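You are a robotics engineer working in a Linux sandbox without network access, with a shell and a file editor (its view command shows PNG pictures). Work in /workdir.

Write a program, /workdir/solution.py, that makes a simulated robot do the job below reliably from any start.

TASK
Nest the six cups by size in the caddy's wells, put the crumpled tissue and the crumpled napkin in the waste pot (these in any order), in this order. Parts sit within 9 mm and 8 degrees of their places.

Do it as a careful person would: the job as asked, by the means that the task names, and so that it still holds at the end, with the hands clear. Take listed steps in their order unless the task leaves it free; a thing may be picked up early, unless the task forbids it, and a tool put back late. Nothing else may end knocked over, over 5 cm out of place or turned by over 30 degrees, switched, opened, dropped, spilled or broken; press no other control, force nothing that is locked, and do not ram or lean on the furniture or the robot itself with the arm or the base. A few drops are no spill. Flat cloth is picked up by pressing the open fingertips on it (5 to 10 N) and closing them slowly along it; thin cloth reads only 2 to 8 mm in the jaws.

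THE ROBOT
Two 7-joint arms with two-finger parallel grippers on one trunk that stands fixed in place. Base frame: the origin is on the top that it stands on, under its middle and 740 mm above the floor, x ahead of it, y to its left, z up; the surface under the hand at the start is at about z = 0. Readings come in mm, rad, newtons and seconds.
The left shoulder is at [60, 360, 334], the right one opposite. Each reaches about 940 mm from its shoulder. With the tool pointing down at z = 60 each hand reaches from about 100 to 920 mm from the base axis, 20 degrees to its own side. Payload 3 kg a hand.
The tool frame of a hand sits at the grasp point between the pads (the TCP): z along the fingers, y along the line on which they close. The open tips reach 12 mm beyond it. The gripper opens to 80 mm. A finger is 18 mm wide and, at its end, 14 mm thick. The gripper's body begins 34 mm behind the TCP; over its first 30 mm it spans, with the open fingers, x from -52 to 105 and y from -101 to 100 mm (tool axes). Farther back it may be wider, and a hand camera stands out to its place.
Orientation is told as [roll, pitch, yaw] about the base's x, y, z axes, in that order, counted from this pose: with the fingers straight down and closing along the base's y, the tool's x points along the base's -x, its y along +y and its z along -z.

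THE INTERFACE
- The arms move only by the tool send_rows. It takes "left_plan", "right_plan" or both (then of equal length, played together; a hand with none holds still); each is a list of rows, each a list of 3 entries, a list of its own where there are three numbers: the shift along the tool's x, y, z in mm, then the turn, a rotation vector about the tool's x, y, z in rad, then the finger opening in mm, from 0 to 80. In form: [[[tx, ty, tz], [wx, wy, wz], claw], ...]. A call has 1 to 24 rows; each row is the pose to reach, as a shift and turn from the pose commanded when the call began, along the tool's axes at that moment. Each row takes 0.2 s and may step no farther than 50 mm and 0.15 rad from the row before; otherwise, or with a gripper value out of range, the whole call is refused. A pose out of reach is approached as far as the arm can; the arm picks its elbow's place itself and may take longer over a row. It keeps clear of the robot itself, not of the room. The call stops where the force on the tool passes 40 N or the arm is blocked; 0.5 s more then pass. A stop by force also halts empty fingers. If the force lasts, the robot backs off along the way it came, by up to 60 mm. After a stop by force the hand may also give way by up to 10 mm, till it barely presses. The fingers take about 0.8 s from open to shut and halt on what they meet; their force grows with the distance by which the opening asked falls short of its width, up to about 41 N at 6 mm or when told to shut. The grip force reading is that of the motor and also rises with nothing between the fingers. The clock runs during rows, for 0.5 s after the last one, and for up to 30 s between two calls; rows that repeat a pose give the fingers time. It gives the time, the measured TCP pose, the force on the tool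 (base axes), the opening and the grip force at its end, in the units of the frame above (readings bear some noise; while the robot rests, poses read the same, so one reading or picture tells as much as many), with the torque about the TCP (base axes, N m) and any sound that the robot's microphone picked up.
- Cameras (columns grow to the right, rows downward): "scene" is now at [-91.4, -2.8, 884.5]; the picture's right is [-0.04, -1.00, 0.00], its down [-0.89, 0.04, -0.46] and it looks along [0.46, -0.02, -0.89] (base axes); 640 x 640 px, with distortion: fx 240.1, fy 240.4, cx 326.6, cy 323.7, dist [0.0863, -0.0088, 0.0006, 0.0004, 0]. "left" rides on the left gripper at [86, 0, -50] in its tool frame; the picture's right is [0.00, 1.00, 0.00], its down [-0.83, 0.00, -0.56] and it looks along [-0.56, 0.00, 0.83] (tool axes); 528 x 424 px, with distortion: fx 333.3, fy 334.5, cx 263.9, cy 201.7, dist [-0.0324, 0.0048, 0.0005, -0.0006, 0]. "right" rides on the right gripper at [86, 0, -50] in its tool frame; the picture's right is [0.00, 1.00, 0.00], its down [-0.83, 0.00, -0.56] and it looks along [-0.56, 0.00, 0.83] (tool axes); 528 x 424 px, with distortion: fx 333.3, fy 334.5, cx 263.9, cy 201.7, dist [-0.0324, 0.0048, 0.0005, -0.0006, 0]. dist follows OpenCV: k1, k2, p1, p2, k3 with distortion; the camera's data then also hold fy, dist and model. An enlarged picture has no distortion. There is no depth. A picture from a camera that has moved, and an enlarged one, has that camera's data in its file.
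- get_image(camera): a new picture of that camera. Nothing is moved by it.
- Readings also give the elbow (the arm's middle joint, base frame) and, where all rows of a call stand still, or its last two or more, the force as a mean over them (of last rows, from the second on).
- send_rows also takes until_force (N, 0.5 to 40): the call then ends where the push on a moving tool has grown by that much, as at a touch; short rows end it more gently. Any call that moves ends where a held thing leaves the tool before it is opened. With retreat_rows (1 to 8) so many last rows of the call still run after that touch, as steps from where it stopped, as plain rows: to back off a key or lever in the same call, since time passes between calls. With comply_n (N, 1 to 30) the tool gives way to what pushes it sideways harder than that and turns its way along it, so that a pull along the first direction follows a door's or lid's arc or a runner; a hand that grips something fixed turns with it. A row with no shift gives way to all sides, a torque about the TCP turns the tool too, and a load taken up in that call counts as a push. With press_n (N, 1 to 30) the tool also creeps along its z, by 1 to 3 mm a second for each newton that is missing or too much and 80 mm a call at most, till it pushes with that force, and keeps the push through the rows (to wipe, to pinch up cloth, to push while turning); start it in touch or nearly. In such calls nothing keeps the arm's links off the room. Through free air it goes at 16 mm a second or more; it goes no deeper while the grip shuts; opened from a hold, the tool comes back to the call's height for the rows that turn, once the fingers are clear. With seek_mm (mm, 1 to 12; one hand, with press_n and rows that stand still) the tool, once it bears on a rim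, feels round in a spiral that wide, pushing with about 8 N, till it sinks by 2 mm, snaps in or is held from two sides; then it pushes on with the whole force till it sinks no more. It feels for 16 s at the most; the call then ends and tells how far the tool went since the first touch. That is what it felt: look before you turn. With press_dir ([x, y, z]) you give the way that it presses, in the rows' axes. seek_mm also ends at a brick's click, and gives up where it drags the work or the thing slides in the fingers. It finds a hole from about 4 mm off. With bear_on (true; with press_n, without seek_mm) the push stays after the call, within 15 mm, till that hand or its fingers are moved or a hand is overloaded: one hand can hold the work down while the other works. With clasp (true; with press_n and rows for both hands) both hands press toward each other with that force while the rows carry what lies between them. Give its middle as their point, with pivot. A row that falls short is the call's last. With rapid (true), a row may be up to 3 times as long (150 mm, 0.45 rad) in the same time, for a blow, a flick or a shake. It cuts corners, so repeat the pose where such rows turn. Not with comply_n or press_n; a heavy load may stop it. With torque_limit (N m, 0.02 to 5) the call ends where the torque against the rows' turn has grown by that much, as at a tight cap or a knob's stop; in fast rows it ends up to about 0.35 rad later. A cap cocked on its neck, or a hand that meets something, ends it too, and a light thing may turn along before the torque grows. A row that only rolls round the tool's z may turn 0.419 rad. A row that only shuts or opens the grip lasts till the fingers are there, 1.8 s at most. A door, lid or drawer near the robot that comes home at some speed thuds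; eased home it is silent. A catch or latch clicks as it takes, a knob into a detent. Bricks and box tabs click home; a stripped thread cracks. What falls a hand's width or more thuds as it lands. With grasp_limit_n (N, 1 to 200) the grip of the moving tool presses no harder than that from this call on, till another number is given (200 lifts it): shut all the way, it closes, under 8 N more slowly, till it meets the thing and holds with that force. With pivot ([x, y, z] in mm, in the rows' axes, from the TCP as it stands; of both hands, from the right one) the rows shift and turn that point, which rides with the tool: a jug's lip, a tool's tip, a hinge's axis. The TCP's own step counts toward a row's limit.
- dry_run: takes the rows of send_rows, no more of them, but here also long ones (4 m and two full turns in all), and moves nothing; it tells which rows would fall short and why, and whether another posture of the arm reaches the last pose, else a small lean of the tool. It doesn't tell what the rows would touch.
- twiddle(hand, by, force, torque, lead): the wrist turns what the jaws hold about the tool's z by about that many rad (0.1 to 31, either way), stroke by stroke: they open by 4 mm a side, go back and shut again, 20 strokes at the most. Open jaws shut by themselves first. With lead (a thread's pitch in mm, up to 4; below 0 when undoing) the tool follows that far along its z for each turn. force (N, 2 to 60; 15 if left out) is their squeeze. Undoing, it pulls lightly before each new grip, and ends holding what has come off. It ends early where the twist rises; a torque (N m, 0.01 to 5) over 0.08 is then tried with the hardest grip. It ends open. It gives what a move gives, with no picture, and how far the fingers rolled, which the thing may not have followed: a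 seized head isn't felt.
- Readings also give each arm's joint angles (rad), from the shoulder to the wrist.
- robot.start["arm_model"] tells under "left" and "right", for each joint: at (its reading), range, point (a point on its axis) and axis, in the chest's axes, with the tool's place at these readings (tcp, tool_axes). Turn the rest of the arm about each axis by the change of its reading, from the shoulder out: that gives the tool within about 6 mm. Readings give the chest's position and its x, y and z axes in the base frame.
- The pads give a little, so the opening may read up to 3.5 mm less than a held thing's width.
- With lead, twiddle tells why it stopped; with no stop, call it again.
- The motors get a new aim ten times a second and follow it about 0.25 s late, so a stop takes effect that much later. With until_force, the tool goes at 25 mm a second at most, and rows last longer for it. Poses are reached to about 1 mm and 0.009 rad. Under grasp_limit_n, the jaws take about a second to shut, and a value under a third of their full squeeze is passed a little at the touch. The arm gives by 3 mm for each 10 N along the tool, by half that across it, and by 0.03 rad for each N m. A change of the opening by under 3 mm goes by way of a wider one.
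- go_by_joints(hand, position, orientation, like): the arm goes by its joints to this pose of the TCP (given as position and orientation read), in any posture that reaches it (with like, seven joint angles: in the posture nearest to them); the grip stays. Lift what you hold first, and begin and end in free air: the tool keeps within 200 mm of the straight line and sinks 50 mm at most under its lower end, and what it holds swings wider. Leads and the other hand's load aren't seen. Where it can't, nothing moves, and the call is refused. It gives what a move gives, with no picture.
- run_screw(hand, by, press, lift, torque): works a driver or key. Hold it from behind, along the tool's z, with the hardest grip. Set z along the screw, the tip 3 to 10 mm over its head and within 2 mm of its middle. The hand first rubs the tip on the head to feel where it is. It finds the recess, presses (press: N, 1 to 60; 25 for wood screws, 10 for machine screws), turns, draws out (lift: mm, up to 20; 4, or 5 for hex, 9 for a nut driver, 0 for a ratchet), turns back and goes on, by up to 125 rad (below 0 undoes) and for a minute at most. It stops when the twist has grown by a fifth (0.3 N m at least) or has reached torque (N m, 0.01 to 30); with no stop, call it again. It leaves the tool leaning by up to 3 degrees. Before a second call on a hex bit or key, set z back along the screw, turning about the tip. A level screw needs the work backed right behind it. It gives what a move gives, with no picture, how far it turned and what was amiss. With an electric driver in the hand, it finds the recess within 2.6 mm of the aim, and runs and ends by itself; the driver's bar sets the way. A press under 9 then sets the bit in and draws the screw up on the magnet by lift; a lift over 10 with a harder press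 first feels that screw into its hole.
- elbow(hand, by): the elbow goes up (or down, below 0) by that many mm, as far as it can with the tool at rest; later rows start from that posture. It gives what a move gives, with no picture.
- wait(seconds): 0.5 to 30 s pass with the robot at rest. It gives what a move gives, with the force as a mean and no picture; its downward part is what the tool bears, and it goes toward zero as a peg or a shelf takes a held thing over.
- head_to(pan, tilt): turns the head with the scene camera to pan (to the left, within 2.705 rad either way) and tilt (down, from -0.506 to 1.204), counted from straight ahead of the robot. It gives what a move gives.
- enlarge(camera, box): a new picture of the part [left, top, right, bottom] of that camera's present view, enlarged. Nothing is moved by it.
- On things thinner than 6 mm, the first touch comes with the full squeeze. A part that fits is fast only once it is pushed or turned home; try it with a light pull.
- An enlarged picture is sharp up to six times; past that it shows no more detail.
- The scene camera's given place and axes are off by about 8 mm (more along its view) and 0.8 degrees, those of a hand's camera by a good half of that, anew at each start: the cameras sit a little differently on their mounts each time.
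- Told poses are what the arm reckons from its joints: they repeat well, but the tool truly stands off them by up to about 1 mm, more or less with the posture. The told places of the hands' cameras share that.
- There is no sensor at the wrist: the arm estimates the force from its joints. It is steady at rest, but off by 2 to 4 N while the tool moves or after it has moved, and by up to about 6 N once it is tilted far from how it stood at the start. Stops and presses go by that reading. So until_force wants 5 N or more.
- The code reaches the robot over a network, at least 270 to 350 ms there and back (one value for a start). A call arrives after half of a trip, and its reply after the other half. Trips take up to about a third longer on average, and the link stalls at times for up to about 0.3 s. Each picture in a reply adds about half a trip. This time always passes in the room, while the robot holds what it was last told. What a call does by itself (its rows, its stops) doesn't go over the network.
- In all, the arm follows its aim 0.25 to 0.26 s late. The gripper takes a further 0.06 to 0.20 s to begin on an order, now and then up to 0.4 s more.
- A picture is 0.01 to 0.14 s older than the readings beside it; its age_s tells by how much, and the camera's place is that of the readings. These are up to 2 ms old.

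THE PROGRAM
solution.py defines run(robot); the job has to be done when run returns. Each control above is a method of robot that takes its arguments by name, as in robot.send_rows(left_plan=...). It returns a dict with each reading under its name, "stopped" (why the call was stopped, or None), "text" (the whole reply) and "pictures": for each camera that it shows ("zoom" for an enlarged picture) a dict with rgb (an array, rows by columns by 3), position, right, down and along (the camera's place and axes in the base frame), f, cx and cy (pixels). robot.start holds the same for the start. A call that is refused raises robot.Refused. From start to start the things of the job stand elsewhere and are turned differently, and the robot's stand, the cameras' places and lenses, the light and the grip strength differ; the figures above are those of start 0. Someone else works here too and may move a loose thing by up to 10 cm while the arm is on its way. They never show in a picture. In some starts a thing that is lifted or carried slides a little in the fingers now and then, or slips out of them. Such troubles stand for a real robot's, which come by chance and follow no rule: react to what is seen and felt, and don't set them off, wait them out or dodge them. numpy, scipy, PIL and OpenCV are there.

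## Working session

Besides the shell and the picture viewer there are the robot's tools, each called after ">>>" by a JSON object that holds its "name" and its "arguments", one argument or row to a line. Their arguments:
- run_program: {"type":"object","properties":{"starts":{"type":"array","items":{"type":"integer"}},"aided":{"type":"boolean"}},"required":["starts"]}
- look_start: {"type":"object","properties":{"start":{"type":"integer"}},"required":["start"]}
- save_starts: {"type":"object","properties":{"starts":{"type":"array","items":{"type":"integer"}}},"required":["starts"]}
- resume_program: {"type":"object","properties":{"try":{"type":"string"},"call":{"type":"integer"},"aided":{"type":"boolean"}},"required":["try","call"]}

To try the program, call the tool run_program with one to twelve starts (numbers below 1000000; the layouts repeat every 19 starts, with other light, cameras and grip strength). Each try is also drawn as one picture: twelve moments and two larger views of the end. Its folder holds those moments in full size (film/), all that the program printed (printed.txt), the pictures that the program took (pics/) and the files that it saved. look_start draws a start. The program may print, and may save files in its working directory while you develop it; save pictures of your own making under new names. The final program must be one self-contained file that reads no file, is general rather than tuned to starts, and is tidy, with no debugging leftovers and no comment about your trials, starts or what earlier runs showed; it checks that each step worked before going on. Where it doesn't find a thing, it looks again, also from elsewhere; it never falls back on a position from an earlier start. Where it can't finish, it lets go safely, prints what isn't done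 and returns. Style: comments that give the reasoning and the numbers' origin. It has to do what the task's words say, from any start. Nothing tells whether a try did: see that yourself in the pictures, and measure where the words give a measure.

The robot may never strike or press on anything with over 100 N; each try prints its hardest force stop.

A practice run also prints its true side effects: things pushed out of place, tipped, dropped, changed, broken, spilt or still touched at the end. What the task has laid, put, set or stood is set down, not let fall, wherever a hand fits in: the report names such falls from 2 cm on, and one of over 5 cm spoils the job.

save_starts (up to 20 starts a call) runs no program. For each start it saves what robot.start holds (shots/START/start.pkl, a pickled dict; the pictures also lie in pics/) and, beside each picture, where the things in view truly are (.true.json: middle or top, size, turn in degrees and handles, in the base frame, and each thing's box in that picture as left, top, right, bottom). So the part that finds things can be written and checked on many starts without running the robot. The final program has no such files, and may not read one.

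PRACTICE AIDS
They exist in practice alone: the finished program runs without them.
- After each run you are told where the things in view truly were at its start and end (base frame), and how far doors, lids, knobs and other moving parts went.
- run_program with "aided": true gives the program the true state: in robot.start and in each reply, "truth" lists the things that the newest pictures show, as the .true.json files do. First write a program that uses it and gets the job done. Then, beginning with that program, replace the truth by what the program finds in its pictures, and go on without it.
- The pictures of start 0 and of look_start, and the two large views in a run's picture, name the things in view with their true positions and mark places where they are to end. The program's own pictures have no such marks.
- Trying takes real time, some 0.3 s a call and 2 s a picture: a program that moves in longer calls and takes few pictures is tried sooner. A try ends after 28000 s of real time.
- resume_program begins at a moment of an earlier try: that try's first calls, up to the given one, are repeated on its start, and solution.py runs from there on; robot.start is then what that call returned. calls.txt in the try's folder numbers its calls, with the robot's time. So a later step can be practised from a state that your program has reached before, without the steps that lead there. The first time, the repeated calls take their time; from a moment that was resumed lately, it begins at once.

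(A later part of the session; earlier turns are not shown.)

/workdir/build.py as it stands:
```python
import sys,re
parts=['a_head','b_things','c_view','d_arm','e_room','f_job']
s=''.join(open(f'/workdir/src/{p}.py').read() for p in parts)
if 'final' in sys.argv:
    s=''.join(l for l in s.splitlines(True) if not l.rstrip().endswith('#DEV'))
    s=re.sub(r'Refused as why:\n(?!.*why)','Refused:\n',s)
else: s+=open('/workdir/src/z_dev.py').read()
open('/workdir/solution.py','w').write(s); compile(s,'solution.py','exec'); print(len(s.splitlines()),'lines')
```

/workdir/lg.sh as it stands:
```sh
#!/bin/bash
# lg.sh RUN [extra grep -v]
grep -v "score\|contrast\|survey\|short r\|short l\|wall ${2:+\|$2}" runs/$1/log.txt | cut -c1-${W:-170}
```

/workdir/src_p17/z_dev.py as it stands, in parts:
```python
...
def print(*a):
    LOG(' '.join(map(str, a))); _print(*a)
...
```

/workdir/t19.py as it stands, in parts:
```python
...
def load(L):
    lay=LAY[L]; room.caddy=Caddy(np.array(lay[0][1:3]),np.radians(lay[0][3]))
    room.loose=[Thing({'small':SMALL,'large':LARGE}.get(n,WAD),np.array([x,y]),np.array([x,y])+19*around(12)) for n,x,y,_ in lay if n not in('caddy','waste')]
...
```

>>> {"name": "run_program", "arguments": {
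  "starts": [40002,40001,40003,40005,40006,40007,30007,30006,30001,30002,30003,30013],
  "aided": true
}}

```text
start 40002: the program ran to its end; ended at 378 s after 200 calls; force stops 1, the hardest at 40 N; side effects: none; picture: runs/088_start40002/film.png
truly, at the start (base frame, mm): cup caddy middle [283.0, 4.0, 35.0], turned -94.0 degrees; small used cup middle [164.0, -144.0, 34.0], turned -69.0 degrees; small used cup middle [427.0, -52.0, 34.0], turned -99.0 degrees; small used cup middle [531.0, -14.0, 34.0], turned -152.0 degrees; large used cup middle [198.0, 239.0, 78.0], turned -61.0 degrees; large used cup middle [631.0, 148.0, 78.0], turned -40.0 degrees; large used cup middle [434.0, -255.0, 78.0], turned -18.0 degrees; crumpled tissue middle [287.0, -258.0, 14.0], turned -148.0 degrees; waste pot top [277.0, -76.0, 14.0], turned -94.0 degrees; crumpled napkin middle [509.0, 236.0, 12.0], turned 122.0 degrees
truly, at the end (base frame, mm): cup caddy middle [283.0, 4.0, 35.0], turned -94.0 degrees; small used cup middle [164.0, -144.0, 34.0], turned -69.0 degrees; small used cup middle [427.0, -52.0, 34.0], turned -99.0 degrees; small used cup middle [531.0, -14.0, 34.0], turned -152.0 degrees; large used cup middle [289.0, 82.0, 122.0], turned 164.0 degrees; large used cup middle [289.0, 82.0, 106.0], turned -13.0 degrees; large used cup middle [289.0, 82.0, 92.0], turned -19.0 degrees; crumpled tissue middle [287.0, -258.0, 14.0], turned -148.0 degrees; waste pot top [277.0, -76.0, 14.0], turned -94.0 degrees; crumpled napkin middle [509.0, 236.0, 12.0], turned 122.0 degrees
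The job is done.

start 40001: the program ran to its end; ended at 309 s after 154 calls; force stops 0; side effects: none; picture: runs/088_start40001/film.png
truly, at the start (base frame, mm): cup caddy middle [321.0, -12.0, 35.0], turned 64.0 degrees; small used cup middle [122.0, -90.0, 34.0], turned 176.0 degrees; small used cup middle [513.0, 49.0, 34.0], turned -127.0 degrees; small used cup middle [486.0, -134.0, 34.0], turned 34.0 degrees; large used cup middle [106.0, 141.0, 78.0], turned -134.0 degrees; large used cup middle [577.0, 172.0, 78.0], turned 170.0 degrees; large used cup middle [332.0, -246.0, 78.0], turned 146.0 degrees; waste pot top [357.0, 60.0, 14.0], turned 64.0 degrees; crumpled napkin middle [314.0, 345.0, 12.0], turned -117.0 degrees
truly, at the end (base frame, mm): cup caddy middle [321.0, -12.0, 35.0], turned 64.0 degrees; small used cup middle [122.0, -90.0, 34.0], turned 176.0 degrees; small used cup middle [513.0, 49.0, 34.0], turned -127.0 degrees; small used cup middle [486.0, -134.0, 34.0], turned 34.0 degrees; large used cup middle [286.0, -83.0, 118.0], turned -163.0 degrees; large used cup middle [286.0, -83.0, 92.0], turned 163.0 degrees; large used cup middle [286.0, -83.0, 106.0], turned 143.0 degrees; crumpled tissue middle [456.0, -303.0, 14.0], turned 78.0 degrees; waste pot top [357.0, 60.0, 14.0], turned 64.0 degrees; crumpled napkin middle [314.0, 345.0, 12.0], turned -117.0 degrees
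The job is done.

start 40003: the program ran to its end; ended at 400 s after 213 calls; force stops 0; side effects: none; picture: runs/088_start40003/film.png
truly, at the start (base frame, mm): cup caddy middle [263.0, 58.0, 35.0], turned -88.0 degrees; small used cup middle [272.0, -240.0, 34.0], turned -179.0 degrees; small used cup middle [413.0, 139.0, 34.0], turned -71.0 degrees; small used cup middle [408.0, -85.0, 34.0], turned 35.0 degrees; large used cup middle [229.0, 326.0, 78.0], turned -122.0 degrees; large used cup middle [471.0, 273.0, 78.0], turned -89.0 degrees; large used cup middle [392.0, -212.0, 78.0], turned 92.0 degrees; crumpled tissue middle [258.0, -335.0, 14.0], turned 167.0 degrees; waste pot top [266.0, -23.0, 14.0], turned -88.0 degrees; crumpled napkin middle [360.0, 298.0, 12.0], turned 111.0 degrees
truly, at the end (base frame, mm): cup caddy middle [263.0, 58.0, 35.0], turned -88.0 degrees; small used cup middle [272.0, -240.0, 34.0], turned -179.0 degrees; small used cup middle [413.0, 139.0, 34.0], turned -71.0 degrees; small used cup middle [408.0, -85.0, 34.0], turned 35.0 degrees; large used cup middle [260.0, 138.0, 119.0], turned 133.0 degrees; large used cup middle [260.0, 138.0, 104.0], turned -60.0 degrees; large used cup middle [260.0, 138.0, 92.0], turned 83.0 degrees; crumpled tissue middle [258.0, -335.0, 14.0], turned 167.0 degrees; waste pot top [266.0, -23.0, 14.0], turned -88.0 degrees; crumpled napkin middle [360.0, 298.0, 12.0], turned 111.0 degrees
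Setback: the large cup is no longer where it was.
The job is done.

start 40005: the program ran to its end; ended at 307 s after 150 calls; force stops 0; side effects: none; picture: runs/088_start40005/film.png
truly, at the start (base frame, mm): cup caddy middle [366.0, -40.0, 35.0], turned -87.0 degrees; small used cup middle [342.0, -314.0, 34.0], turned 10.0 degrees; small used cup middle [552.0, 0.0, 34.0], turned 81.0 degrees; small used cup middle [542.0, -96.0, 34.0], turned 168.0 degrees; large used cup middle [206.0, 187.0, 78.0], turned 51.0 degrees; large used cup middle [544.0, 175.0, 78.0], turned -158.0 degrees; large used cup middle [471.0, -281.0, 78.0], turned 58.0 degrees; crumpled tissue middle [210.0, -308.0, 14.0], turned -74.0 degrees; waste pot top [370.0, -121.0, 14.0], turned -87.0 degrees; crumpled napkin middle [405.0, 281.0, 12.0], turned -146.0 degrees
truly, at the end (base frame, mm): cup caddy middle [366.0, -40.0, 35.0], turned -87.0 degrees; small used cup middle [342.0, -314.0, 34.0], turned 10.0 degrees; small used cup middle [552.0, 0.0, 34.0], turned 81.0 degrees; small used cup middle [542.0, -96.0, 34.0], turned 168.0 degrees; large used cup middle [361.0, 39.0, 116.0], turned 65.0 degrees; large used cup middle [361.0, 39.0, 105.0], turned -158.0 degrees; large used cup middle [361.0, 39.0, 92.0], turned 58.0 degrees; crumpled tissue middle [210.0, -308.0, 14.0], turned -74.0 degrees; waste pot top [370.0, -121.0, 14.0], turned -87.0 degrees; crumpled napkin middle [405.0, 281.0, 12.0], turned -146.0 degrees
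The job is done.

start 40006: the program ran to its end; ended at 325 s after 150 calls; force stops 0; side effects: none; picture: runs/088_start40006/film.png
truly, at the start (base frame, mm): cup caddy middle [293.0, 50.0, 35.0], turned -93.0 degrees; small used cup middle [151.0, -154.0, 34.0], turned 28.0 degrees; small used cup middle [477.0, 50.0, 34.0], turned 132.0 degrees; small used cup middle [495.0, -171.0, 34.0], turned 106.0 degrees; large used cup middle [355.0, 306.0, 78.0], turned -111.0 degrees; large used cup middle [579.0, 200.0, 78.0], turned -122.0 degrees; large used cup middle [384.0, -171.0, 78.0], turned 95.0 degrees; crumpled tissue middle [435.0, -353.0, 14.0], turned 149.0 degrees; waste pot top [289.0, -31.0, 14.0], turned -93.0 degrees; crumpled napkin middle [344.0, 429.0, 12.0], turned -90.0 degrees
truly, at the end (base frame, mm): cup caddy middle [293.0, 50.0, 35.0], turned -93.0 degrees; small used cup middle [151.0, -154.0, 34.0], turned 28.0 degrees; small used cup middle [477.0, 50.0, 34.0], turned 132.0 degrees; small used cup middle [495.0, -171.0, 34.0], turned 106.0 degrees; large used cup middle [296.0, 128.0, 119.0], turned 160.0 degrees; large used cup middle [296.0, 128.0, 105.0], turned -123.0 degrees; large used cup middle [296.0, 128.0, 92.0], turned 96.0 degrees; crumpled tissue middle [435.0, -353.0, 14.0], turned 149.0 degrees; waste pot top [289.0, -31.0, 14.0], turned -93.0 degrees; crumpled napkin middle [344.0, 429.0, 12.0], turned -90.0 degrees
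The job is done.

start 40007: the program ran to its end; ended at 386 s after 201 calls; force stops 0; side effects: none; picture: runs/088_start40007/film.png
truly, at the start (base frame, mm): cup caddy middle [260.0, -37.0, 35.0], turned 42.0 degrees; small used cup middle [182.0, -237.0, 34.0], turned 68.0 degrees; small used cup middle [600.0, 14.0, 34.0], turned 149.0 degrees; small used cup middle [478.0, 11.0, 34.0], turned -113.0 degrees; large used cup middle [195.0, 250.0, 78.0], turned 151.0 degrees; large used cup middle [346.0, 179.0, 78.0], turned -163.0 degrees; large used cup middle [364.0, -316.0, 78.0], turned 149.0 degrees; crumpled tissue middle [232.0, -329.0, 14.0], turned -153.0 degrees; waste pot top [319.0, 18.0, 14.0], turned 42.0 degrees; crumpled napkin middle [426.0, 335.0, 12.0], turned -103.0 degrees
truly, at the end (base frame, mm): cup caddy middle [260.0, -37.0, 35.0], turned 42.0 degrees; small used cup middle [182.0, -237.0, 34.0], turned 68.0 degrees; small used cup middle [600.0, 14.0, 34.0], turned 149.0 degrees; small used cup middle [478.0, 11.0, 34.0], turned -113.0 degrees; large used cup middle [202.0, -90.0, 116.0], turned 167.0 degrees; large used cup middle [202.0, -90.0, 92.0], turned 140.0 degrees; large used cup middle [202.0, -90.0, 103.0], turned -166.0 degrees; crumpled tissue middle [232.0, -329.0, 14.0], turned -153.0 degrees; waste pot top [319.0, 18.0, 14.0], turned 42.0 degrees; crumpled napkin middle [426.0, 335.0, 12.0], turned -103.0 degrees
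The job is done.

start 30007: the program ran to its end; ended at 332 s after 156 calls; force stops 0; side effects: none; picture: runs/088_start30007/film.png
truly, at the start (base frame, mm): cup caddy middle [321.0, -12.0, 35.0], turned 64.0 degrees; small used cup middle [122.0, -90.0, 34.0], turned 176.0 degrees; small used cup middle [513.0, 49.0, 34.0], turned -127.0 degrees; small used cup middle [486.0, -134.0, 34.0], turned 34.0 degrees; large used cup middle [106.0, 141.0, 78.0], turned -134.0 degrees; large used cup middle [577.0, 172.0, 78.0], turned 170.0 degrees; large used cup middle [332.0, -246.0, 78.0], turned 146.0 degrees; crumpled tissue middle [456.0, -303.0, 14.0], turned 78.0 degrees; waste pot top [357.0, 60.0, 14.0], turned 64.0 degrees; crumpled napkin middle [314.0, 345.0, 12.0], turned -117.0 degrees
truly, at the end (base frame, mm): cup caddy middle [321.0, -12.0, 35.0], turned 64.0 degrees; small used cup middle [122.0, -90.0, 34.0], turned 176.0 degrees; small used cup middle [513.0, 49.0, 34.0], turned -127.0 degrees; small used cup middle [486.0, -134.0, 34.0], turned 34.0 degrees; large used cup middle [287.0, -82.0, 120.0], turned -164.0 degrees; large used cup middle [287.0, -82.0, 92.0], turned 163.0 degrees; large used cup middle [287.0, -82.0, 106.0], turned 142.0 degrees; crumpled tissue middle [456.0, -303.0, 14.0], turned 78.0 degrees; waste pot top [357.0, 60.0, 14.0], turned 64.0 degrees; crumpled napkin middle [314.0, 345.0, 12.0], turned -117.0 degrees
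The job is done.

start 30006: the program ran to its end; ended at 321 s after 151 calls; force stops 0; side effects: none; picture: runs/088_start30006/film.png
truly, at the start (base frame, mm): cup caddy middle [186.0, -82.0, 35.0], turned -176.0 degrees; small used cup middle [110.0, -220.0, 34.0], turned 123.0 degrees; small used cup middle [388.0, -30.0, 34.0], turned -132.0 degrees; small used cup middle [459.0, -134.0, 34.0], turned 111.0 degrees; large used cup middle [294.0, 131.0, 78.0], turned -64.0 degrees; large used cup middle [484.0, 158.0, 78.0], turned 151.0 degrees; large used cup middle [354.0, -257.0, 78.0], turned 164.0 degrees; crumpled tissue middle [210.0, -266.0, 14.0], turned 164.0 degrees; waste pot top [105.0, -87.0, 14.0], turned -176.0 degrees; crumpled napkin middle [215.0, 268.0, 12.0], turned 54.0 degrees
truly, at the end (base frame, mm): cup caddy middle [186.0, -82.0, 35.0], turned -176.0 degrees; small used cup middle [110.0, -220.0, 34.0], turned 123.0 degrees; small used cup middle [388.0, -30.0, 34.0], turned -132.0 degrees; small used cup middle [459.0, -134.0, 34.0], turned 111.0 degrees; large used cup middle [265.0, -77.0, 120.0], turned -58.0 degrees; large used cup middle [265.0, -77.0, 92.0], turned 154.0 degrees; large used cup middle [265.0, -77.0, 105.0], turned 171.0 degrees; crumpled tissue middle [210.0, -266.0, 14.0], turned 164.0 degrees; waste pot top [105.0, -87.0, 14.0], turned -176.0 degrees; crumpled napkin middle [215.0, 268.0, 12.0], turned 54.0 degrees
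The job is done.

start 30001: the program ran to its end; ended at 308 s after 150 calls; force stops 0; side effects: none; picture: runs/088_start30001/film.png
truly, at the start (base frame, mm): cup caddy middle [268.0, 17.0, 35.0], turned -105.0 degrees; small used cup middle [232.0, -232.0, 34.0], turned 120.0 degrees; small used cup middle [483.0, 203.0, 34.0], turned -9.0 degrees; small used cup middle [417.0, -82.0, 34.0], turned -69.0 degrees; large used cup middle [273.0, 249.0, 78.0], turned 168.0 degrees; large used cup middle [445.0, 329.0, 78.0], turned 38.0 degrees; large used cup middle [427.0, -258.0, 78.0], turned -11.0 degrees; crumpled tissue middle [282.0, -323.0, 14.0], turned 74.0 degrees; waste pot top [247.0, -61.0, 14.0], turned -105.0 degrees; crumpled napkin middle [263.0, 416.0, 12.0], turned -51.0 degrees
truly, at the end (base frame, mm): cup caddy middle [268.0, 17.0, 35.0], turned -105.0 degrees; small used cup middle [232.0, -232.0, 34.0], turned 120.0 degrees; small used cup middle [483.0, 203.0, 34.0], turned -9.0 degrees; small used cup middle [417.0, -82.0, 34.0], turned -69.0 degrees; large used cup middle [287.0, 93.0, 117.0], turned 168.0 degrees; large used cup middle [287.0, 93.0, 105.0], turned 38.0 degrees; large used cup middle [287.0, 93.0, 92.0], turned -16.0 degrees; crumpled tissue middle [282.0, -323.0, 14.0], turned 74.0 degrees; waste pot top [248.0, -61.0, 14.0], turned -105.0 degrees; crumpled napkin middle [263.0, 416.0, 12.0], turned -51.0 degrees
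The job is done.

start 30002: the program ran to its end; ended at 328 s after 161 calls; force stops 0; side effects: none; picture: runs/088_start30002/film.png
truly, at the start (base frame, mm): cup caddy middle [325.0, -100.0, 35.0], turned -90.0 degrees; small used cup middle [167.0, -220.0, 34.0], turned 20.0 degrees; small used cup middle [591.0, -97.0, 34.0], turned 71.0 degrees; small used cup middle [444.0, -240.0, 34.0], turned -76.0 degrees; large used cup middle [163.0, 124.0, 78.0], turned -160.0 degrees; large used cup middle [533.0, 105.0, 78.0], turned 142.0 degrees; large used cup middle [340.0, -310.0, 78.0], turned -84.0 degrees; crumpled tissue middle [310.0, -413.0, 14.0], turned 25.0 degrees; waste pot top [325.0, -181.0, 14.0], turned -90.0 degrees; crumpled napkin middle [298.0, 326.0, 12.0], turned 133.0 degrees
truly, at the end (base frame, mm): cup caddy middle [325.0, -100.0, 35.0], turned -90.0 degrees; small used cup middle [167.0, -220.0, 34.0], turned 20.0 degrees; small used cup middle [591.0, -97.0, 34.0], turned 71.0 degrees; small used cup middle [444.0, -240.0, 34.0], turned -76.0 degrees; large used cup middle [325.0, -21.0, 117.0], turned 155.0 degrees; large used cup middle [325.0, -21.0, 92.0], turned 138.0 degrees; large used cup middle [325.0, -21.0, 103.0], turned -42.0 degrees; crumpled tissue middle [310.0, -413.0, 14.0], turned 25.0 degrees; waste pot top [325.0, -181.0, 14.0], turned -90.0 degrees; crumpled napkin middle [298.0, 326.0, 12.0], turned 133.0 degrees
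The job is done.

start 30003: the program ran to its end; ended at 353 s after 166 calls; force stops 0; side effects: none; picture: runs/088_start30003/film.png
truly, at the start (base frame, mm): cup caddy middle [314.0, -122.0, 35.0], turned -94.0 degrees; small used cup middle [191.0, -242.0, 34.0], turned -31.0 degrees; small used cup middle [532.0, -53.0, 34.0], turned 80.0 degrees; small used cup middle [442.0, -85.0, 34.0], turned -173.0 degrees; large used cup middle [209.0, 155.0, 78.0], turned 44.0 degrees; large used cup middle [475.0, 122.0, 78.0], turned 106.0 degrees; large used cup middle [488.0, -292.0, 78.0], turned 83.0 degrees; crumpled tissue middle [352.0, -359.0, 14.0], turned -58.0 degrees; waste pot top [307.0, -203.0, 14.0], turned -94.0 degrees; crumpled napkin middle [388.0, 287.0, 12.0], turned -100.0 degrees
truly, at the end (base frame, mm): cup caddy middle [314.0, -122.0, 35.0], turned -95.0 degrees; small used cup middle [191.0, -242.0, 34.0], turned -31.0 degrees; small used cup middle [532.0, -53.0, 34.0], turned 80.0 degrees; small used cup middle [442.0, -85.0, 34.0], turned -173.0 degrees; large used cup middle [320.0, -43.0, 121.0], turned 43.0 degrees; large used cup middle [320.0, -43.0, 106.0], turned 106.0 degrees; large used cup middle [320.0, -43.0, 92.0], turned 87.0 degrees; crumpled tissue middle [352.0, -359.0, 14.0], turned -58.0 degrees; waste pot top [308.0, -203.0, 14.0], turned -95.0 degrees; crumpled napkin middle [388.0, 287.0, 12.0], turned -100.0 degrees
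Setback: the large cup is no longer where it was.
The job is done.

start 30013: the program ran to its end; ended at 402 s after 213 calls; force stops 0; side effects: none; picture: runs/088_start30013/film.png
truly, at the start (base frame, mm): cup caddy middle [260.0, -37.0, 35.0], turned 42.0 degrees; small used cup middle [182.0, -237.0, 34.0], turned 68.0 degrees; small used cup middle [600.0, 14.0, 34.0], turned 149.0 degrees; small used cup middle [478.0, 11.0, 34.0], turned -113.0 degrees; large used cup middle [195.0, 250.0, 78.0], turned 151.0 degrees; large used cup middle [346.0, 178.0, 78.0], turned -163.0 degrees; large used cup middle [363.0, -316.0, 78.0], turned 149.0 degrees; crumpled tissue middle [232.0, -329.0, 14.0], turned -153.0 degrees; waste pot top [319.0, 17.0, 14.0], turned 42.0 degrees; crumpled napkin middle [426.0, 335.0, 12.0], turned -103.0 degrees
truly, at the end (base frame, mm): cup caddy middle [260.0, -37.0, 35.0], turned 42.0 degrees; small used cup middle [182.0, -237.0, 34.0], turned 68.0 degrees; small used cup middle [600.0, 14.0, 34.0], turned 149.0 degrees; small used cup middle [478.0, 11.0, 34.0], turned -113.0 degrees; large used cup middle [202.0, -90.0, 119.0], turned 166.0 degrees; large used cup middle [202.0, -90.0, 92.0], turned 150.0 degrees; large used cup middle [202.0, -90.0, 104.0], turned 150.0 degrees; crumpled tissue middle [232.0, -329.0, 14.0], turned -153.0 degrees; waste pot top [319.0, 17.0, 14.0], turned 42.0 degrees; crumpled napkin middle [426.0, 335.0, 12.0], turned -103.0 degrees
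Setback: the large cup is no longer where it was.
The job is done.
```

```bash
cd /workdir && cp final_v2.py solution.py; for d in runs/088*; do echo == ${d#runs/088_}; grep -hE " X |STOP" $d/log.txt | awk '{$1="";$2="";$3="";print}' | sed 's/\.0//g; s/  */ /g' | grep -v eased | cut -c1-130; done | head -125
```

```text
== start30001
 touch z 182.9 F [ 0. -0. 1.] lean 0.15 feet [14, 30] rel [-4]
 stage0 z 180.8 F [-2. 3. 25.] lean 0.15 feet [13, 29] rel [-3]
 stage1 z 180.1 F [-2. 1. 23.] lean 0.15 feet [13, 28] rel [-3]
 stage2 z 179.6 F [-2. 1. 24.] lean 0.15 feet [13, 28] rel [-2]
 touch z 198.7 F [0. 0. 3.] lean 0.15 feet [14, 28, 46] rel [-2, 7]
 stage0 z 192.7 F [ 2. -1. 25.] lean 0.15 feet [12, 26, 40] rel [-2, 6]
 stage1 z 191.2 F [ 1. -2. 23.] lean 0.15 feet [12, 26, 39] rel [-2, 6]
 stage2 z 190.3 F [ 4. -3. 23.] lean 0.15 feet [12, 26, 38] rel [0, 4]
== start30002
 touch z 183.4 F [0. 1. 0.] lean 0.15 feet [14, 31] rel [5]
 stage0 z 180.4 F [-4. 4. 25.] lean 0.15 feet [14, 29] rel [4]
 stage1 z 179.7 F [-3. 3. 24.] lean 0.15 feet [13, 28] rel [2]
 stage2 z 178.9 F [-2. 5. 23.] lean 0.15 feet [13, 27] rel [1]
 touch z 195.4 F [-0. 0. 2.] lean -00 feet [14, 28, 44] rel [2, -3]
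 stage0 z 193.2 F [-3. -2. 22.] lean -01 feet [13, 26, 42] rel [1, -3]
 stage1 z 191.3 F [-3. -3. 22.] lean -00 feet [13, 25, 40] rel [0, -3]
 stage2 z 190.2 F [-2. -1. 23.] lean -01 feet [13, 25, 39] rel [0, -2]
== start30003
 touch z 182.2 F [ 1. 2. -0.] lean 00 feet [13, 30] rel [4]
 stage0 z 179.9 F [-6. 4. 24.] lean -00 feet [13, 29] rel [4]
 stage1 z 179.4 F [-7. 6. 25.] lean 00 feet [13, 29] rel [3]
 stage2 z 179 F [-6. 4. 24.] lean 00 feet [13, 28] rel [3]
 touch z 198.6 F [1. 1. 3.] lean 00 feet [13, 28, 47] rel [3, -9]
 stage0 z 195.7 F [-3. -4. 22.] lean 00 feet [12, 27, 44] rel [2, -9]
 stage1 z 194.5 F [-2. -4. 25.] lean 01 feet [12, 27, 43] rel [2, -9]
 stage2 z 193.3 F [-1. -3. 23.] lean 00 feet [13, 27, 43] rel [2, -9]
== start30006
 touch z 182.2 F [ 2. -0. 0.] lean 00 feet [14, 31] rel [-5]
 stage0 z 180.2 F [-2. 4. 25.] lean 00 feet [13, 29] rel [-4]
 stage1 z 179.7 F [-2. 4. 23.] lean 00 feet [13, 29] rel [-4]
 stage2 z 179.3 F [ 1. 4. 24.] lean -00 feet [13, 29] rel [-3]
 touch z 199.2 F [-0. 1. 3.] lean 0.15 feet [14, 29, 47] rel [-3, 7]
 stage0 z 194.8 F [-1. -2. 24.] lean 0.15 feet [13, 28, 42] rel [-3, 6]
 stage1 z 194.4 F [-5. -1. 25.] lean 0.15 feet [13, 27, 42] rel [-2, 6]
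 stage2 z 193.5 F [-1. 1. 25.] lean 0.15 feet [13, 27, 41] rel [-1, 5]
== start30007
 touch z 183.6 F [ 1. -2. 3.] lean -01 feet [14, 31] rel [-6]
 stage0 z 179.9 F [-1. 2. 23.] lean -01 feet [14, 29] rel [-5]
 stage1 z 179.3 F [-1. 1. 24.] lean -01 feet [13, 29] rel [-5]
 stage2 z 178.5 F [-0. -1. 22.] lean -00 feet [14, 29] rel [-3]
 touch z 198.3 F [ 1. -1. 2.] lean 0.30 feet [14, 29, 44] rel [-3, -3]
 stage0 z 195.5 F [-1. 0. 24.] lean 0.30 feet [13, 28, 42] rel [-2, -2]
 stage1 z 194.9 F [-2. -2. 25.] lean 0.30 feet [13, 28, 42] rel [-3, -1]
 stage2 z 194 F [-1. 1. 25.] lean 0.30 feet [14, 28, 42] rel [-2, -1]
== start30013
 touch z 180.6 F [ 0. -1. 1.] lean -00 feet [14, 30] rel [1]
 stage0 z 177.3 F [-1. 4. 24.] lean 00 feet [13, 26] rel [0]
 stage1 z 177 F [-1. 5. 25.] lean -00 feet [13, 26] rel [0]
 stage2 z 176.8 F [-1. 5. 25.] lean -00 feet [13, 26] rel [0]
 touch z 194.2 F [-1. 0. 3.] lean 00 feet [14, 27, 43] rel [0, -4]
 stage0 z 192.5 F [-5. 4. 24.] lean 00 feet [13, 26, 42] rel [0, -4]
 stage1 z 191.7 F [-4. 3. 24.] lean 00 feet [13, 26, 41] rel [0, -3]
 stage2 z 190.6 F [-4. 4. 24.] lean 00 feet [13, 25, 40] rel [0, -2]
== start40001
 touch z 183.1 F [1. 2. 1.] lean 00 feet [14, 31] rel [-6]
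 stage0 z 180.2 F [-2. 5. 24.] lean -00 feet [13, 28] rel [-4]
 stage1 z 180.1 F [-0. 4. 22.] lean 00 feet [13, 28] rel [-4]
 stage2 z 180.2 F [ 1. 4. 21.] lean 00 feet [13, 28] rel [-3]
 touch z 196.1 F [-1. 2. 1.] lean 0.30 feet [14, 29, 42] rel [-3, -1]
 stage0 z 194.1 F [-3. 3. 22.] lean 0.30 feet [13, 28, 41] rel [-2, -1]
 stage1 z 193.2 F [-0. 3. 26.] lean 0.30 feet [13, 28, 40] rel [-2, 0]
 stage2 z 192.7 F [-1. 4. 25.] lean 0.30 feet [13, 27, 40] rel [-2, 0]
== start40002
 touch z 184.4 F [1. 1. 1.] lean 0.15 feet [14, 32] rel [-9]
 stage0 z 181.9 F [-1. 5. 24.] lean 0.15 feet [13, 30] rel [8]
 stage1 z 181.4 F [-2. 4. 21.] lean 0.15 feet [13, 29] rel [7]
 stage2 z 181 F [-3. 4. 26.] lean 0.15 feet [13, 29] rel [7]
 touch z 197.9 F [-0. -0. 4.] lean -00 feet [13, 29, 47] rel [6, -5]
 stage0 z 195.9 F [-1. -2. 24.] lean -01 feet [12, 27, 43] rel [7, -4]
 stage1 z 195.3 F [-2. -4. 25.] lean -00 feet [12, 27, 43] rel [6, -3]
 send_rows stopped in row 12 (right hand): the force on the tool passed its limit at 40 N (the readings are from after the stop); 
 stage2 z 195.5 F [-2. 0. 6.] lean 00 feet [13, 27, 43] rel [7, -4] STOP
== start40003
 touch z 184.3 F [-2. -0. 2.] lean 0.30 feet [14, 30] rel [4]
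 stage0 z 181.3 F [-4. 2. 24.] lean 0.30 feet [14, 27] rel [4]
 stage1 z 179 F [-4. 0. 22.] lean 0.30 feet [14, 26] rel [2]
 stage2 z 178.6 F [-4. 2. 24.] lean 0.30 feet [14, 26] rel [1]
 touch z 195.2 F [ 1. -1. 4.] lean 00 feet [14, 26, 44] rel [1, -7]
 stage0 z 192.6 F [-0. -4. 24.] lean -00 feet [13, 26, 41] rel [0, -6]
 stage1 z 192.2 F [ 1. -4. 21.] lean -00 feet [13, 26, 41] rel [0, -5]
 stage2 z 191.8 F [ 1. -3. 25.] lean 00 feet [13, 26, 40] rel [0, -5]
== start40005
 touch z 181.6 F [ 1. -1. -0.] lean 00 feet [14, 30] rel [3]
 stage0 z 178.3 F [ 0. 3. 24.] lean -00 feet [13, 28] rel [3]
 stage1 z 177.6 F [ 1. 2. 23.] lean 00 feet [13, 28] rel [2]
 stage2 z 176.4 F [-1. 2. 22.] lean 00 feet [14, 27] rel [2]
 touch z 199.8 F [ 2. -0. 2.] lean 0.30 feet [14, 28, 45] rel [1, 7]
 stage0 z 191.7 F [-1. -1. 23.] lean 0.30 feet [13, 27, 39] rel [1, 8]
 stage1 z 191.5 F [ 0. -1. 22.] lean 0.30 feet [13, 27, 39] rel [1, 7]
 stage2 z 190.5 F [ 0. -1. 22.] lean 0.30 feet [13, 26, 38] rel [0, 7]
== start40006
 touch z 183.8 F [-0. -0. 2.] lean 0.15 feet [14, 31] rel [-6]
 stage0 z 181.3 F [-1. 4. 24.] lean 0.15 feet [13, 28] rel [-6]
 stage1 z 181 F [ 0. 5. 24.] lean 0.15 feet [13, 28] rel [-5]
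 stage2 z 180.5 F [ 2. 3. 25.] lean 0.15 feet [13, 28] rel [-5]
 touch z 199.8 F [ 1. -1. 4.] lean 0.15 feet [14, 29, 47] rel [-4, -8]
 stage0 z 194 F [ 0. -3. 24.] lean 0.15 feet [13, 28, 42] rel [-4, -6]
 stage1 z 193.7 F [ 0. -4. 25.] lean 0.15 feet [13, 27, 41] rel [-4, -6]
 stage2 z 192.9 F [-0. -5. 26.] lean 0.16 feet [13, 26, 40] rel [-4, -6]
== start40007
 touch z 182.6 F [0. 0. 2.] lean 0.30 feet [14, 28] rel [-1]
 stage0 z 179.5 F [ 0. 0. 22.] lean 0.29 feet [13, 27] rel [-1]
 stage1 z 178.7 F [-1. 3. 22.] lean 0.29 feet [14, 26] rel [0]
 stage2 z 178.7 F [ 1. 2. 21.] lean 0.30 feet [14, 26] rel [0]
 touch z 196.2 F [ 0. -0. 3.] lean -01 feet [14, 26, 44] rel [0, 8]
 stage0 z 189.6 F [-3. 4. 24.] lean 00 feet [13, 25, 39] rel [0, -9]
 stage1 z 187.6 F [-2. 4. 23.] lean -01 feet [13, 25, 37] rel [0, -9]
 stage2 z 187.2 F [-2. 4. 26.] lean -01 feet [13, 25, 37] rel [0, -9]
```

```bash
cd /workdir && W=200 ./lg.sh 088_start40002 | tail -32; python3 - <<'EOF'
import numpy as np
np.set_printoptions(precision=2,suppress=True,linewidth=200)
s=np.load('runs/088_start40002/swing.npy')
for r in s[(s[:,0]>172)&(s[:,0]<194)]: print(r)
EOF
```

```text
 243.8 #139 plan left large cup at [198. 239.] cost 7.0 pick yaw -0.52 lean 0.43 room 40 place yaw -2.88 lean [0.   0.43] z 154 room 107 refusals 1 spot [ 480. -200.]
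 257.2 #141 ring again ((1.0), (44.6)) of 1.00
 257.2 #141 seen large cup [197.8 238.5] err [-0.2 -0.5]
 261.7 #144 ring again ((0.67), (44.8)) of 0.62
 261.7 #144 seen large cup [197.4 237.9] err [-0.6 -1.1]
 271.6 #147 spread gap 54.4 bias None
 273.3 #149 hold slid None gap 54.4
 273.3 #149    true: mid err [-0.3 -1.  -0.9] tilt 1 (seen 0.0) foot z err 0.1
 304.6 #163 plan right large cup at [ 480. -199.] cost 0.4 pick yaw 0.52 lean 0.00 room 117 place yaw 0.52 lean [0. 0.] z 189 room 40 refusals 0 spot None
 312.0 #165 ring again ((1.0), (44.6)) of 1.00
 312.0 #165 seen large cup [ 479.3 -198.5] err [-0.7  0.5]
 316.5 #168 ring again ((0.73), (44.8)) of 0.72
 316.5 #168 seen large cup [ 478.9 -197.2] err [-1.1  1.8]
 326.5 #172 spread gap 54.0 bias None
 328.6 #174 hold slid None gap 54.0
 328.6 #174    true: mid err [-0.4  0.6 -1.5] tilt 1 (seen 0.0) foot z err 0.5
 335.1 #177 hold slid None gap 54.4
 335.1 #177    true: mid err [-0.3  1.1 -1.1] tilt 1 (seen 0.0) foot z err 0.9
 335.1 #177 mouth (([289.3,  85.5]), ([-1.5,  2.6]), (0.75), (0.53))
 336.7 #179 hold slid None gap 54.4
 336.7 #179    true: mid err [ 0.3  1.9 -1.7] tilt 1 (seen 0.0) foot z err 0.3
 336.7 #179 mouth (([289.3,  85.3]), ([ 0. , -0.2]), (0.75), (0.56))
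 345.3 #181 seated short 9.7 force [-0.4 -0.5  4.2]
 345.3 #182 X touch z 197.9 F [-0. -0.  4.] lean -0.00 feet [13.0, 29.0, 47.0] rel [6, -5] 
 351.8 #185 X stage0 z 195.9 F [-1. -2. 24.] lean -0.01 feet [12.0, 27.0, 43.0] rel [7, -4] 
 358.9 #188 X stage1 z 195.3 F [-2. -4. 25.] lean -0.00 feet [12.0, 27.0, 43.0] rel [6, -3] 
 363.6 #190 STOP send_rows stopped in row 12 (right hand): the force on the tool passed its limit at 40 N (the readings are from after the stop); the commanded pose is now the measured one
 363.6 #191 X stage2 z 195.5 F [-2.  0.  6.] lean 0.00 feet [13.0, 27.0, 43.0] rel [7, -4] STOP
 365.7 #193 X eased z 196.4 F [-1.  1. -1.] lean 0.00 feet [14.0, 28.0, 44.0] rel [6, -3] 
 365.7 #193 pressed z 196.4 to 8.2 force [-0.9  0.6 -0.7]
 369.7 #196 stack off [-1.4 -2. ] rim over [30.9 18.9  6.9]
 376.7 #200 The job is done.
[ 173.     -1.    478.6  -197.4   165.7     0.52   -0.    362.62   -0.      0.33    0.      0.04    2.57    0.      0.57   -0.15  136.84 -330.16  649.85]
[ 175.     -1.    478.9  -197.3   357.4     0.52   -0.    428.11    0.01    0.32   -0.32    0.05    2.35    0.02    1.11   -0.17   39.2  -362.74  659.78]
[ 176.     -1.    290.7    83.1   358.1     0.53    0.01  473.52    0.07    0.6    -0.18    0.47    2.18    0.09    1.13    0.49   52.13 -320.4   657.95]
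[ 178.     -1.    289.3    85.9   343.5     0.53    0.    467.74    0.06    0.6    -0.16    0.47    2.2     0.09    1.09    0.5    56.62 -316.65  657.54]
[ 180.     -1.    289.2    85.7   343.7     0.52   -0.    466.74    0.05    0.6    -0.17    0.48    2.21    0.08    1.08    0.52   55.16 -317.44  657.63]
[ 181.     -1.    289.1    85.7   197.9     0.52   -0.    418.46   -0.03    0.6     0.07    0.5     2.38   -0.05    0.7     0.61  115.23 -274.6   644.2 ]
[ 184.     -1.    290.7    87.7   195.9     0.54   -0.01  419.87   -0.04    0.6     0.08    0.5     2.37   -0.07    0.69    0.61  118.48 -272.63  643.05]
[ 186.     -1.    290.3    86.7   195.9     0.53   -0.01  417.91   -0.04    0.6     0.07    0.5     2.38   -0.06    0.68    0.61  116.69 -273.84  643.72]
[ 187.     -1.    290.8    87.5   195.3     0.52    0.    420.93   -0.05    0.59    0.08    0.5     2.37   -0.06    0.7     0.62  119.68 -272.05  642.66]
[ 189.     -1.    290.2    86.9   195.4     0.51   -0.01  418.99   -0.04    0.6     0.08    0.5     2.38   -0.06    0.69    0.62  118.22 -272.8   643.15]
[ 190.     -1.    291.5    87.8   195.5     0.72    0.    421.87   -0.04    0.58    0.09    0.51    2.37   -0.06    0.7     0.41  120.47 -272.05  642.5 ]
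[ 192.     -1.    291.6    87.8   196.4     0.72    0.    422.22   -0.04    0.58    0.08    0.51    2.37   -0.06    0.7     0.42  119.44 -272.73  642.89]
```

```bash
cd /workdir && python3 build.py final && cmp solution.py final_v2.py && echo identical
```

```text
1497 lines
identical
```

>>> {"name": "run_program", "arguments": {
  "starts": [40011,40012,40013,40014,40015,40016,40017,40018,40019]
}}

```text
start 40011: the program ran to its end; ended at 665 s after 390 calls; force stops 0; side effects: none; picture: runs/089_start40011/film.png
truly, at the start (base frame, mm): cup caddy middle [329.0, -171.0, 35.0], turned 27.0 degrees; small used cup middle [223.0, -368.0, 34.0], turned -145.0 degrees; small used cup middle [549.0, -47.0, 34.0], turned -104.0 degrees; small used cup middle [555.0, -155.0, 34.0], turned 136.0 degrees; large used cup middle [316.0, 115.0, 78.0], turned 143.0 degrees; large used cup middle [463.0, 85.0, 78.0], turned -92.0 degrees; large used cup middle [464.0, -359.0, 78.0], turned 18.0 degrees; crumpled tissue middle [342.0, -318.0, 14.0], turned 76.0 degrees; waste pot top [402.0, -135.0, 14.0], turned 27.0 degrees; crumpled napkin middle [278.0, 326.0, 12.0], turned 128.0 degrees
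truly, at the end (base frame, mm): cup caddy middle [329.0, -171.0, 35.0], turned 27.0 degrees; small used cup middle [330.0, -170.0, 68.0], turned -145.0 degrees; small used cup middle [330.0, -170.0, 48.0], turned -103.0 degrees; small used cup middle [330.0, -170.0, 57.0], turned 131.0 degrees; large used cup middle [258.0, -207.0, 106.0], turned 144.0 degrees; large used cup middle [258.0, -207.0, 92.0], turned -92.0 degrees; large used cup middle [258.0, -207.0, 117.0], turned 18.0 degrees; crumpled tissue middle [389.0, -150.0, 33.0], turned 2.0 degrees; waste pot top [402.0, -135.0, 14.0], turned 27.0 degrees; crumpled napkin middle [418.0, -128.0, 26.0], turned -150.0 degrees
The job is done.

start 40012: the program ran to its end; ended at 673 s after 374 calls; force stops 0; side effects: none; picture: runs/089_start40012/film.png
truly, at the start (base frame, mm): cup caddy middle [250.0, -13.0, 35.0], turned -90.0 degrees; small used cup middle [264.0, -269.0, 34.0], turned -131.0 degrees; small used cup middle [389.0, 78.0, 34.0], turned 80.0 degrees; small used cup middle [426.0, -93.0, 34.0], turned -105.0 degrees; large used cup middle [143.0, 216.0, 78.0], turned -38.0 degrees; large used cup middle [280.0, 220.0, 78.0], turned -88.0 degrees; large used cup middle [390.0, -243.0, 78.0], turned 144.0 degrees; crumpled tissue middle [404.0, -361.0, 14.0], turned 156.0 degrees; waste pot top [250.0, -94.0, 14.0], turned -90.0 degrees; crumpled napkin middle [457.0, 344.0, 12.0], turned -39.0 degrees
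truly, at the end (base frame, mm): cup caddy middle [250.0, -13.0, 35.0], turned -90.0 degrees; small used cup middle [249.0, -12.0, 67.0], turned 152.0 degrees; small used cup middle [249.0, -12.0, 48.0], turned 80.0 degrees; small used cup middle [249.0, -12.0, 57.0], turned -100.0 degrees; large used cup middle [250.0, 67.0, 124.0], turned -39.0 degrees; large used cup middle [250.0, 67.0, 107.0], turned -89.0 degrees; large used cup middle [250.0, 67.0, 92.0], turned 131.0 degrees; crumpled tissue middle [245.0, -75.0, 33.0], turned -101.0 degrees; waste pot top [250.0, -94.0, 14.0], turned -90.0 degrees; crumpled napkin middle [251.0, -108.0, 26.0], turned -83.0 degrees
Setback: the large cup isn't seen in its stack.
The job is done.

start 40013: the program ran to its end; ended at 542 s after 296 calls; force stops 0; side effects: none; picture: runs/089_start40013/film.png
truly, at the start (base frame, mm): cup caddy middle [338.0, -95.0, 35.0], turned -92.0 degrees; small used cup middle [213.0, -207.0, 34.0], turned 157.0 degrees; small used cup middle [475.0, -57.0, 34.0], turned 112.0 degrees; small used cup middle [496.0, -241.0, 34.0], turned 142.0 degrees; large used cup middle [317.0, 146.0, 78.0], turned -74.0 degrees; large used cup middle [631.0, -38.0, 78.0], turned 22.0 degrees; large used cup middle [482.0, -393.0, 78.0], turned -49.0 degrees; crumpled tissue middle [316.0, -349.0, 14.0], turned 171.0 degrees; waste pot top [336.0, -176.0, 14.0], turned -92.0 degrees; crumpled napkin middle [276.0, 315.0, 12.0], turned 140.0 degrees
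truly, at the end (base frame, mm): cup caddy middle [338.0, -95.0, 35.0], turned -92.0 degrees; small used cup middle [339.0, -94.0, 70.0], turned 157.0 degrees; small used cup middle [339.0, -94.0, 48.0], turned 113.0 degrees; small used cup middle [339.0, -94.0, 59.0], turned 144.0 degrees; large used cup middle [340.0, -16.0, 104.0], turned -68.0 degrees; large used cup middle [340.0, -16.0, 118.0], turned 6.0 degrees; large used cup middle [340.0, -16.0, 92.0], turned -50.0 degrees; crumpled tissue middle [335.0, -159.0, 42.0], turned 81.0 degrees; waste pot top [336.0, -176.0, 14.0], turned -92.0 degrees; crumpled napkin middle [336.0, -193.0, 26.0], turned 77.0 degrees
The job is done.

start 40014: the program ran to its end; ended at 613 s after 350 calls; force stops 1, the hardest at 40 N; side effects: none; picture: runs/089_start40014/film.png
truly, at the start (base frame, mm): cup caddy middle [268.0, 17.0, 35.0], turned -105.0 degrees; small used cup middle [232.0, -232.0, 34.0], turned 120.0 degrees; small used cup middle [483.0, 203.0, 34.0], turned -9.0 degrees; small used cup middle [417.0, -82.0, 34.0], turned -69.0 degrees; large used cup middle [273.0, 249.0, 78.0], turned 168.0 degrees; large used cup middle [445.0, 329.0, 78.0], turned 38.0 degrees; large used cup middle [427.0, -258.0, 78.0], turned -11.0 degrees; crumpled tissue middle [282.0, -323.0, 14.0], turned 74.0 degrees; waste pot top [247.0, -61.0, 14.0], turned -105.0 degrees; crumpled napkin middle [263.0, 416.0, 12.0], turned -51.0 degrees
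truly, at the end (base frame, mm): cup caddy middle [268.0, 17.0, 35.0], turned -105.0 degrees; small used cup middle [268.0, 17.0, 69.0], turned 120.0 degrees; small used cup middle [268.0, 17.0, 57.0], turned -69.0 degrees; small used cup middle [268.0, 17.0, 48.0], turned -69.0 degrees; large used cup middle [288.0, 93.0, 121.0], turned -178.0 degrees; large used cup middle [288.0, 93.0, 107.0], turned 55.0 degrees; large used cup middle [288.0, 93.0, 92.0], turned 8.0 degrees; crumpled tissue middle [244.0, -67.0, 28.0], turned -93.0 degrees; waste pot top [248.0, -61.0, 14.0], turned -105.0 degrees; crumpled napkin middle [258.0, -42.0, 38.0], turned -157.0 degrees
Setback: the large cup is no longer where it was.
The job is done.

start 40015: the program ran to its end; ended at 662 s after 366 calls; force stops 0; side effects: none; picture: runs/089_start40015/film.png
truly, at the start (base frame, mm): cup caddy middle [325.0, -100.0, 35.0], turned -90.0 degrees; small used cup middle [167.0, -220.0, 34.0], turned 20.0 degrees; small used cup middle [591.0, -97.0, 34.0], turned 71.0 degrees; small used cup middle [444.0, -240.0, 34.0], turned -76.0 degrees; large used cup middle [163.0, 124.0, 78.0], turned -160.0 degrees; large used cup middle [533.0, 105.0, 78.0], turned 142.0 degrees; large used cup middle [340.0, -310.0, 78.0], turned -84.0 degrees; crumpled tissue middle [310.0, -413.0, 14.0], turned 25.0 degrees; waste pot top [325.0, -181.0, 14.0], turned -90.0 degrees; crumpled napkin middle [298.0, 326.0, 12.0], turned 133.0 degrees
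truly, at the end (base frame, mm): cup caddy middle [325.0, -100.0, 35.0], turned -90.0 degrees; small used cup middle [326.0, -102.0, 68.0], turned -88.0 degrees; small used cup middle [326.0, -102.0, 48.0], turned 70.0 degrees; small used cup middle [326.0, -102.0, 57.0], turned -74.0 degrees; large used cup middle [325.0, -21.0, 120.0], turned 155.0 degrees; large used cup middle [325.0, -21.0, 92.0], turned 140.0 degrees; large used cup middle [325.0, -21.0, 104.0], turned -40.0 degrees; crumpled tissue middle [323.0, -164.0, 34.0], turned 58.0 degrees; waste pot top [325.0, -181.0, 14.0], turned -90.0 degrees; crumpled napkin middle [327.0, -198.0, 28.0], turned 100.0 degrees
The job is done.

start 40016: the program ran to its end; ended at 647 s after 336 calls; force stops 0; side effects: none; picture: runs/089_start40016/film.png
truly, at the start (base frame, mm): cup caddy middle [314.0, -122.0, 35.0], turned -94.0 degrees; small used cup middle [191.0, -242.0, 34.0], turned -31.0 degrees; small used cup middle [532.0, -53.0, 34.0], turned 80.0 degrees; small used cup middle [442.0, -85.0, 34.0], turned -173.0 degrees; large used cup middle [209.0, 155.0, 78.0], turned 44.0 degrees; large used cup middle [475.0, 122.0, 78.0], turned 106.0 degrees; large used cup middle [488.0, -292.0, 78.0], turned 83.0 degrees; crumpled tissue middle [352.0, -359.0, 14.0], turned -58.0 degrees; waste pot top [307.0, -203.0, 14.0], turned -94.0 degrees; crumpled napkin middle [388.0, 287.0, 12.0], turned -100.0 degrees
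truly, at the end (base frame, mm): cup caddy middle [314.0, -122.0, 35.0], turned -94.0 degrees; small used cup middle [314.0, -123.0, 67.0], turned -35.0 degrees; small used cup middle [314.0, -123.0, 57.0], turned 76.0 degrees; small used cup middle [314.0, -123.0, 48.0], turned -176.0 degrees; large used cup middle [319.0, -43.0, 120.0], turned 14.0 degrees; large used cup middle [319.0, -43.0, 107.0], turned 104.0 degrees; large used cup middle [319.0, -43.0, 92.0], turned 79.0 degrees; crumpled tissue middle [306.0, -182.0, 35.0], turned 47.0 degrees; waste pot top [308.0, -203.0, 14.0], turned -94.0 degrees; crumpled napkin middle [307.0, -214.0, 26.0], turned -135.0 degrees
Setback: the small cup is no longer where it was.
The job is done.

start 40017: the program ran to its end; ended at 649 s after 323 calls; force stops 0; side effects: none; picture: runs/089_start40017/film.png
truly, at the start (base frame, mm): cup caddy middle [278.0, -61.0, 35.0], turned -103.0 degrees; small used cup middle [356.0, -318.0, 34.0], turned 103.0 degrees; small used cup middle [419.0, -112.0, 34.0], turned 69.0 degrees; small used cup middle [525.0, -75.0, 34.0], turned -83.0 degrees; large used cup middle [130.0, 159.0, 78.0], turned -41.0 degrees; large used cup middle [473.0, 105.0, 78.0], turned -110.0 degrees; large used cup middle [502.0, -288.0, 78.0], turned -4.0 degrees; crumpled tissue middle [263.0, -433.0, 14.0], turned 112.0 degrees; waste pot top [260.0, -140.0, 14.0], turned -103.0 degrees; crumpled napkin middle [401.0, 309.0, 12.0], turned 35.0 degrees
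truly, at the end (base frame, mm): cup caddy middle [278.0, -61.0, 35.0], turned -103.0 degrees; small used cup middle [278.0, -60.0, 69.0], turned 117.0 degrees; small used cup middle [278.0, -60.0, 48.0], turned 68.0 degrees; small used cup middle [278.0, -60.0, 59.0], turned -82.0 degrees; large used cup middle [296.0, 17.0, 114.0], turned -56.0 degrees; large used cup middle [296.0, 17.0, 103.0], turned -110.0 degrees; large used cup middle [296.0, 17.0, 92.0], turned -2.0 degrees; crumpled tissue middle [260.0, -119.0, 32.0], turned -141.0 degrees; waste pot top [260.0, -140.0, 14.0], turned -103.0 degrees; crumpled napkin middle [256.0, -153.0, 26.0], turned -96.0 degrees
Setback: the large cup is no longer where it was.
The job is done.

start 40018: the program ran to its end; ended at 691 s after 374 calls; force stops 0; side effects: none; picture: runs/089_start40018/film.png
truly, at the start (base frame, mm): cup caddy middle [312.0, -26.0, 35.0], turned -114.0 degrees; small used cup middle [111.0, -125.0, 34.0], turned 1.0 degrees; small used cup middle [557.0, -3.0, 34.0], turned -108.0 degrees; small used cup middle [513.0, -135.0, 34.0], turned 75.0 degrees; large used cup middle [132.0, 98.0, 78.0], turned 74.0 degrees; large used cup middle [502.0, 182.0, 78.0], turned -177.0 degrees; large used cup middle [394.0, -298.0, 78.0], turned -29.0 degrees; crumpled tissue middle [256.0, -205.0, 14.0], turned -140.0 degrees; waste pot top [279.0, -100.0, 14.0], turned -114.0 degrees; crumpled napkin middle [233.0, 301.0, 12.0], turned -124.0 degrees
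truly, at the end (base frame, mm): cup caddy middle [313.0, -26.0, 35.0], turned -114.0 degrees; small used cup middle [311.0, -25.0, 67.0], turned 2.0 degrees; small used cup middle [311.0, -25.0, 57.0], turned -105.0 degrees; small used cup middle [311.0, -25.0, 48.0], turned 75.0 degrees; large used cup middle [344.0, 47.0, 104.0], turned 78.0 degrees; large used cup middle [344.0, 47.0, 92.0], turned 170.0 degrees; large used cup middle [344.0, 47.0, 117.0], turned -30.0 degrees; crumpled tissue middle [280.0, -82.0, 32.0], turned -136.0 degrees; waste pot top [279.0, -100.0, 14.0], turned -114.0 degrees; crumpled napkin middle [271.0, -116.0, 26.0], turned -159.0 degrees
The job is done.

start 40019: the program ran to its end; ended at 736 s after 397 calls; force stops 0; side effects: none; picture: runs/089_start40019/film.png
truly, at the start (base frame, mm): cup caddy middle [186.0, -82.0, 35.0], turned -176.0 degrees; small used cup middle [110.0, -220.0, 34.0], turned 123.0 degrees; small used cup middle [388.0, -30.0, 34.0], turned -132.0 degrees; small used cup middle [459.0, -134.0, 34.0], turned 111.0 degrees; large used cup middle [294.0, 131.0, 78.0], turned -64.0 degrees; large used cup middle [484.0, 158.0, 78.0], turned 151.0 degrees; large used cup middle [354.0, -257.0, 78.0], turned 164.0 degrees; crumpled tissue middle [210.0, -266.0, 14.0], turned 164.0 degrees; waste pot top [105.0, -87.0, 14.0], turned -176.0 degrees; crumpled napkin middle [215.0, 268.0, 12.0], turned 54.0 degrees
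truly, at the end (base frame, mm): cup caddy middle [186.0, -82.0, 35.0], turned -176.0 degrees; small used cup middle [187.0, -83.0, 69.0], turned -30.0 degrees; small used cup middle [187.0, -83.0, 48.0], turned -131.0 degrees; small used cup middle [187.0, -83.0, 60.0], turned 113.0 degrees; large used cup middle [266.0, -77.0, 117.0], turned -61.0 degrees; large used cup middle [266.0, -77.0, 92.0], turned 151.0 degrees; large used cup middle [266.0, -77.0, 103.0], turned 169.0 degrees; crumpled tissue middle [114.0, -84.0, 51.0], turned 3.0 degrees; waste pot top [105.0, -87.0, 14.0], turned -176.0 degrees; crumpled napkin middle [107.0, -86.0, 26.0], turned 159.0 degrees
Setback: the small cup is no longer where it was.
The job is done.
```

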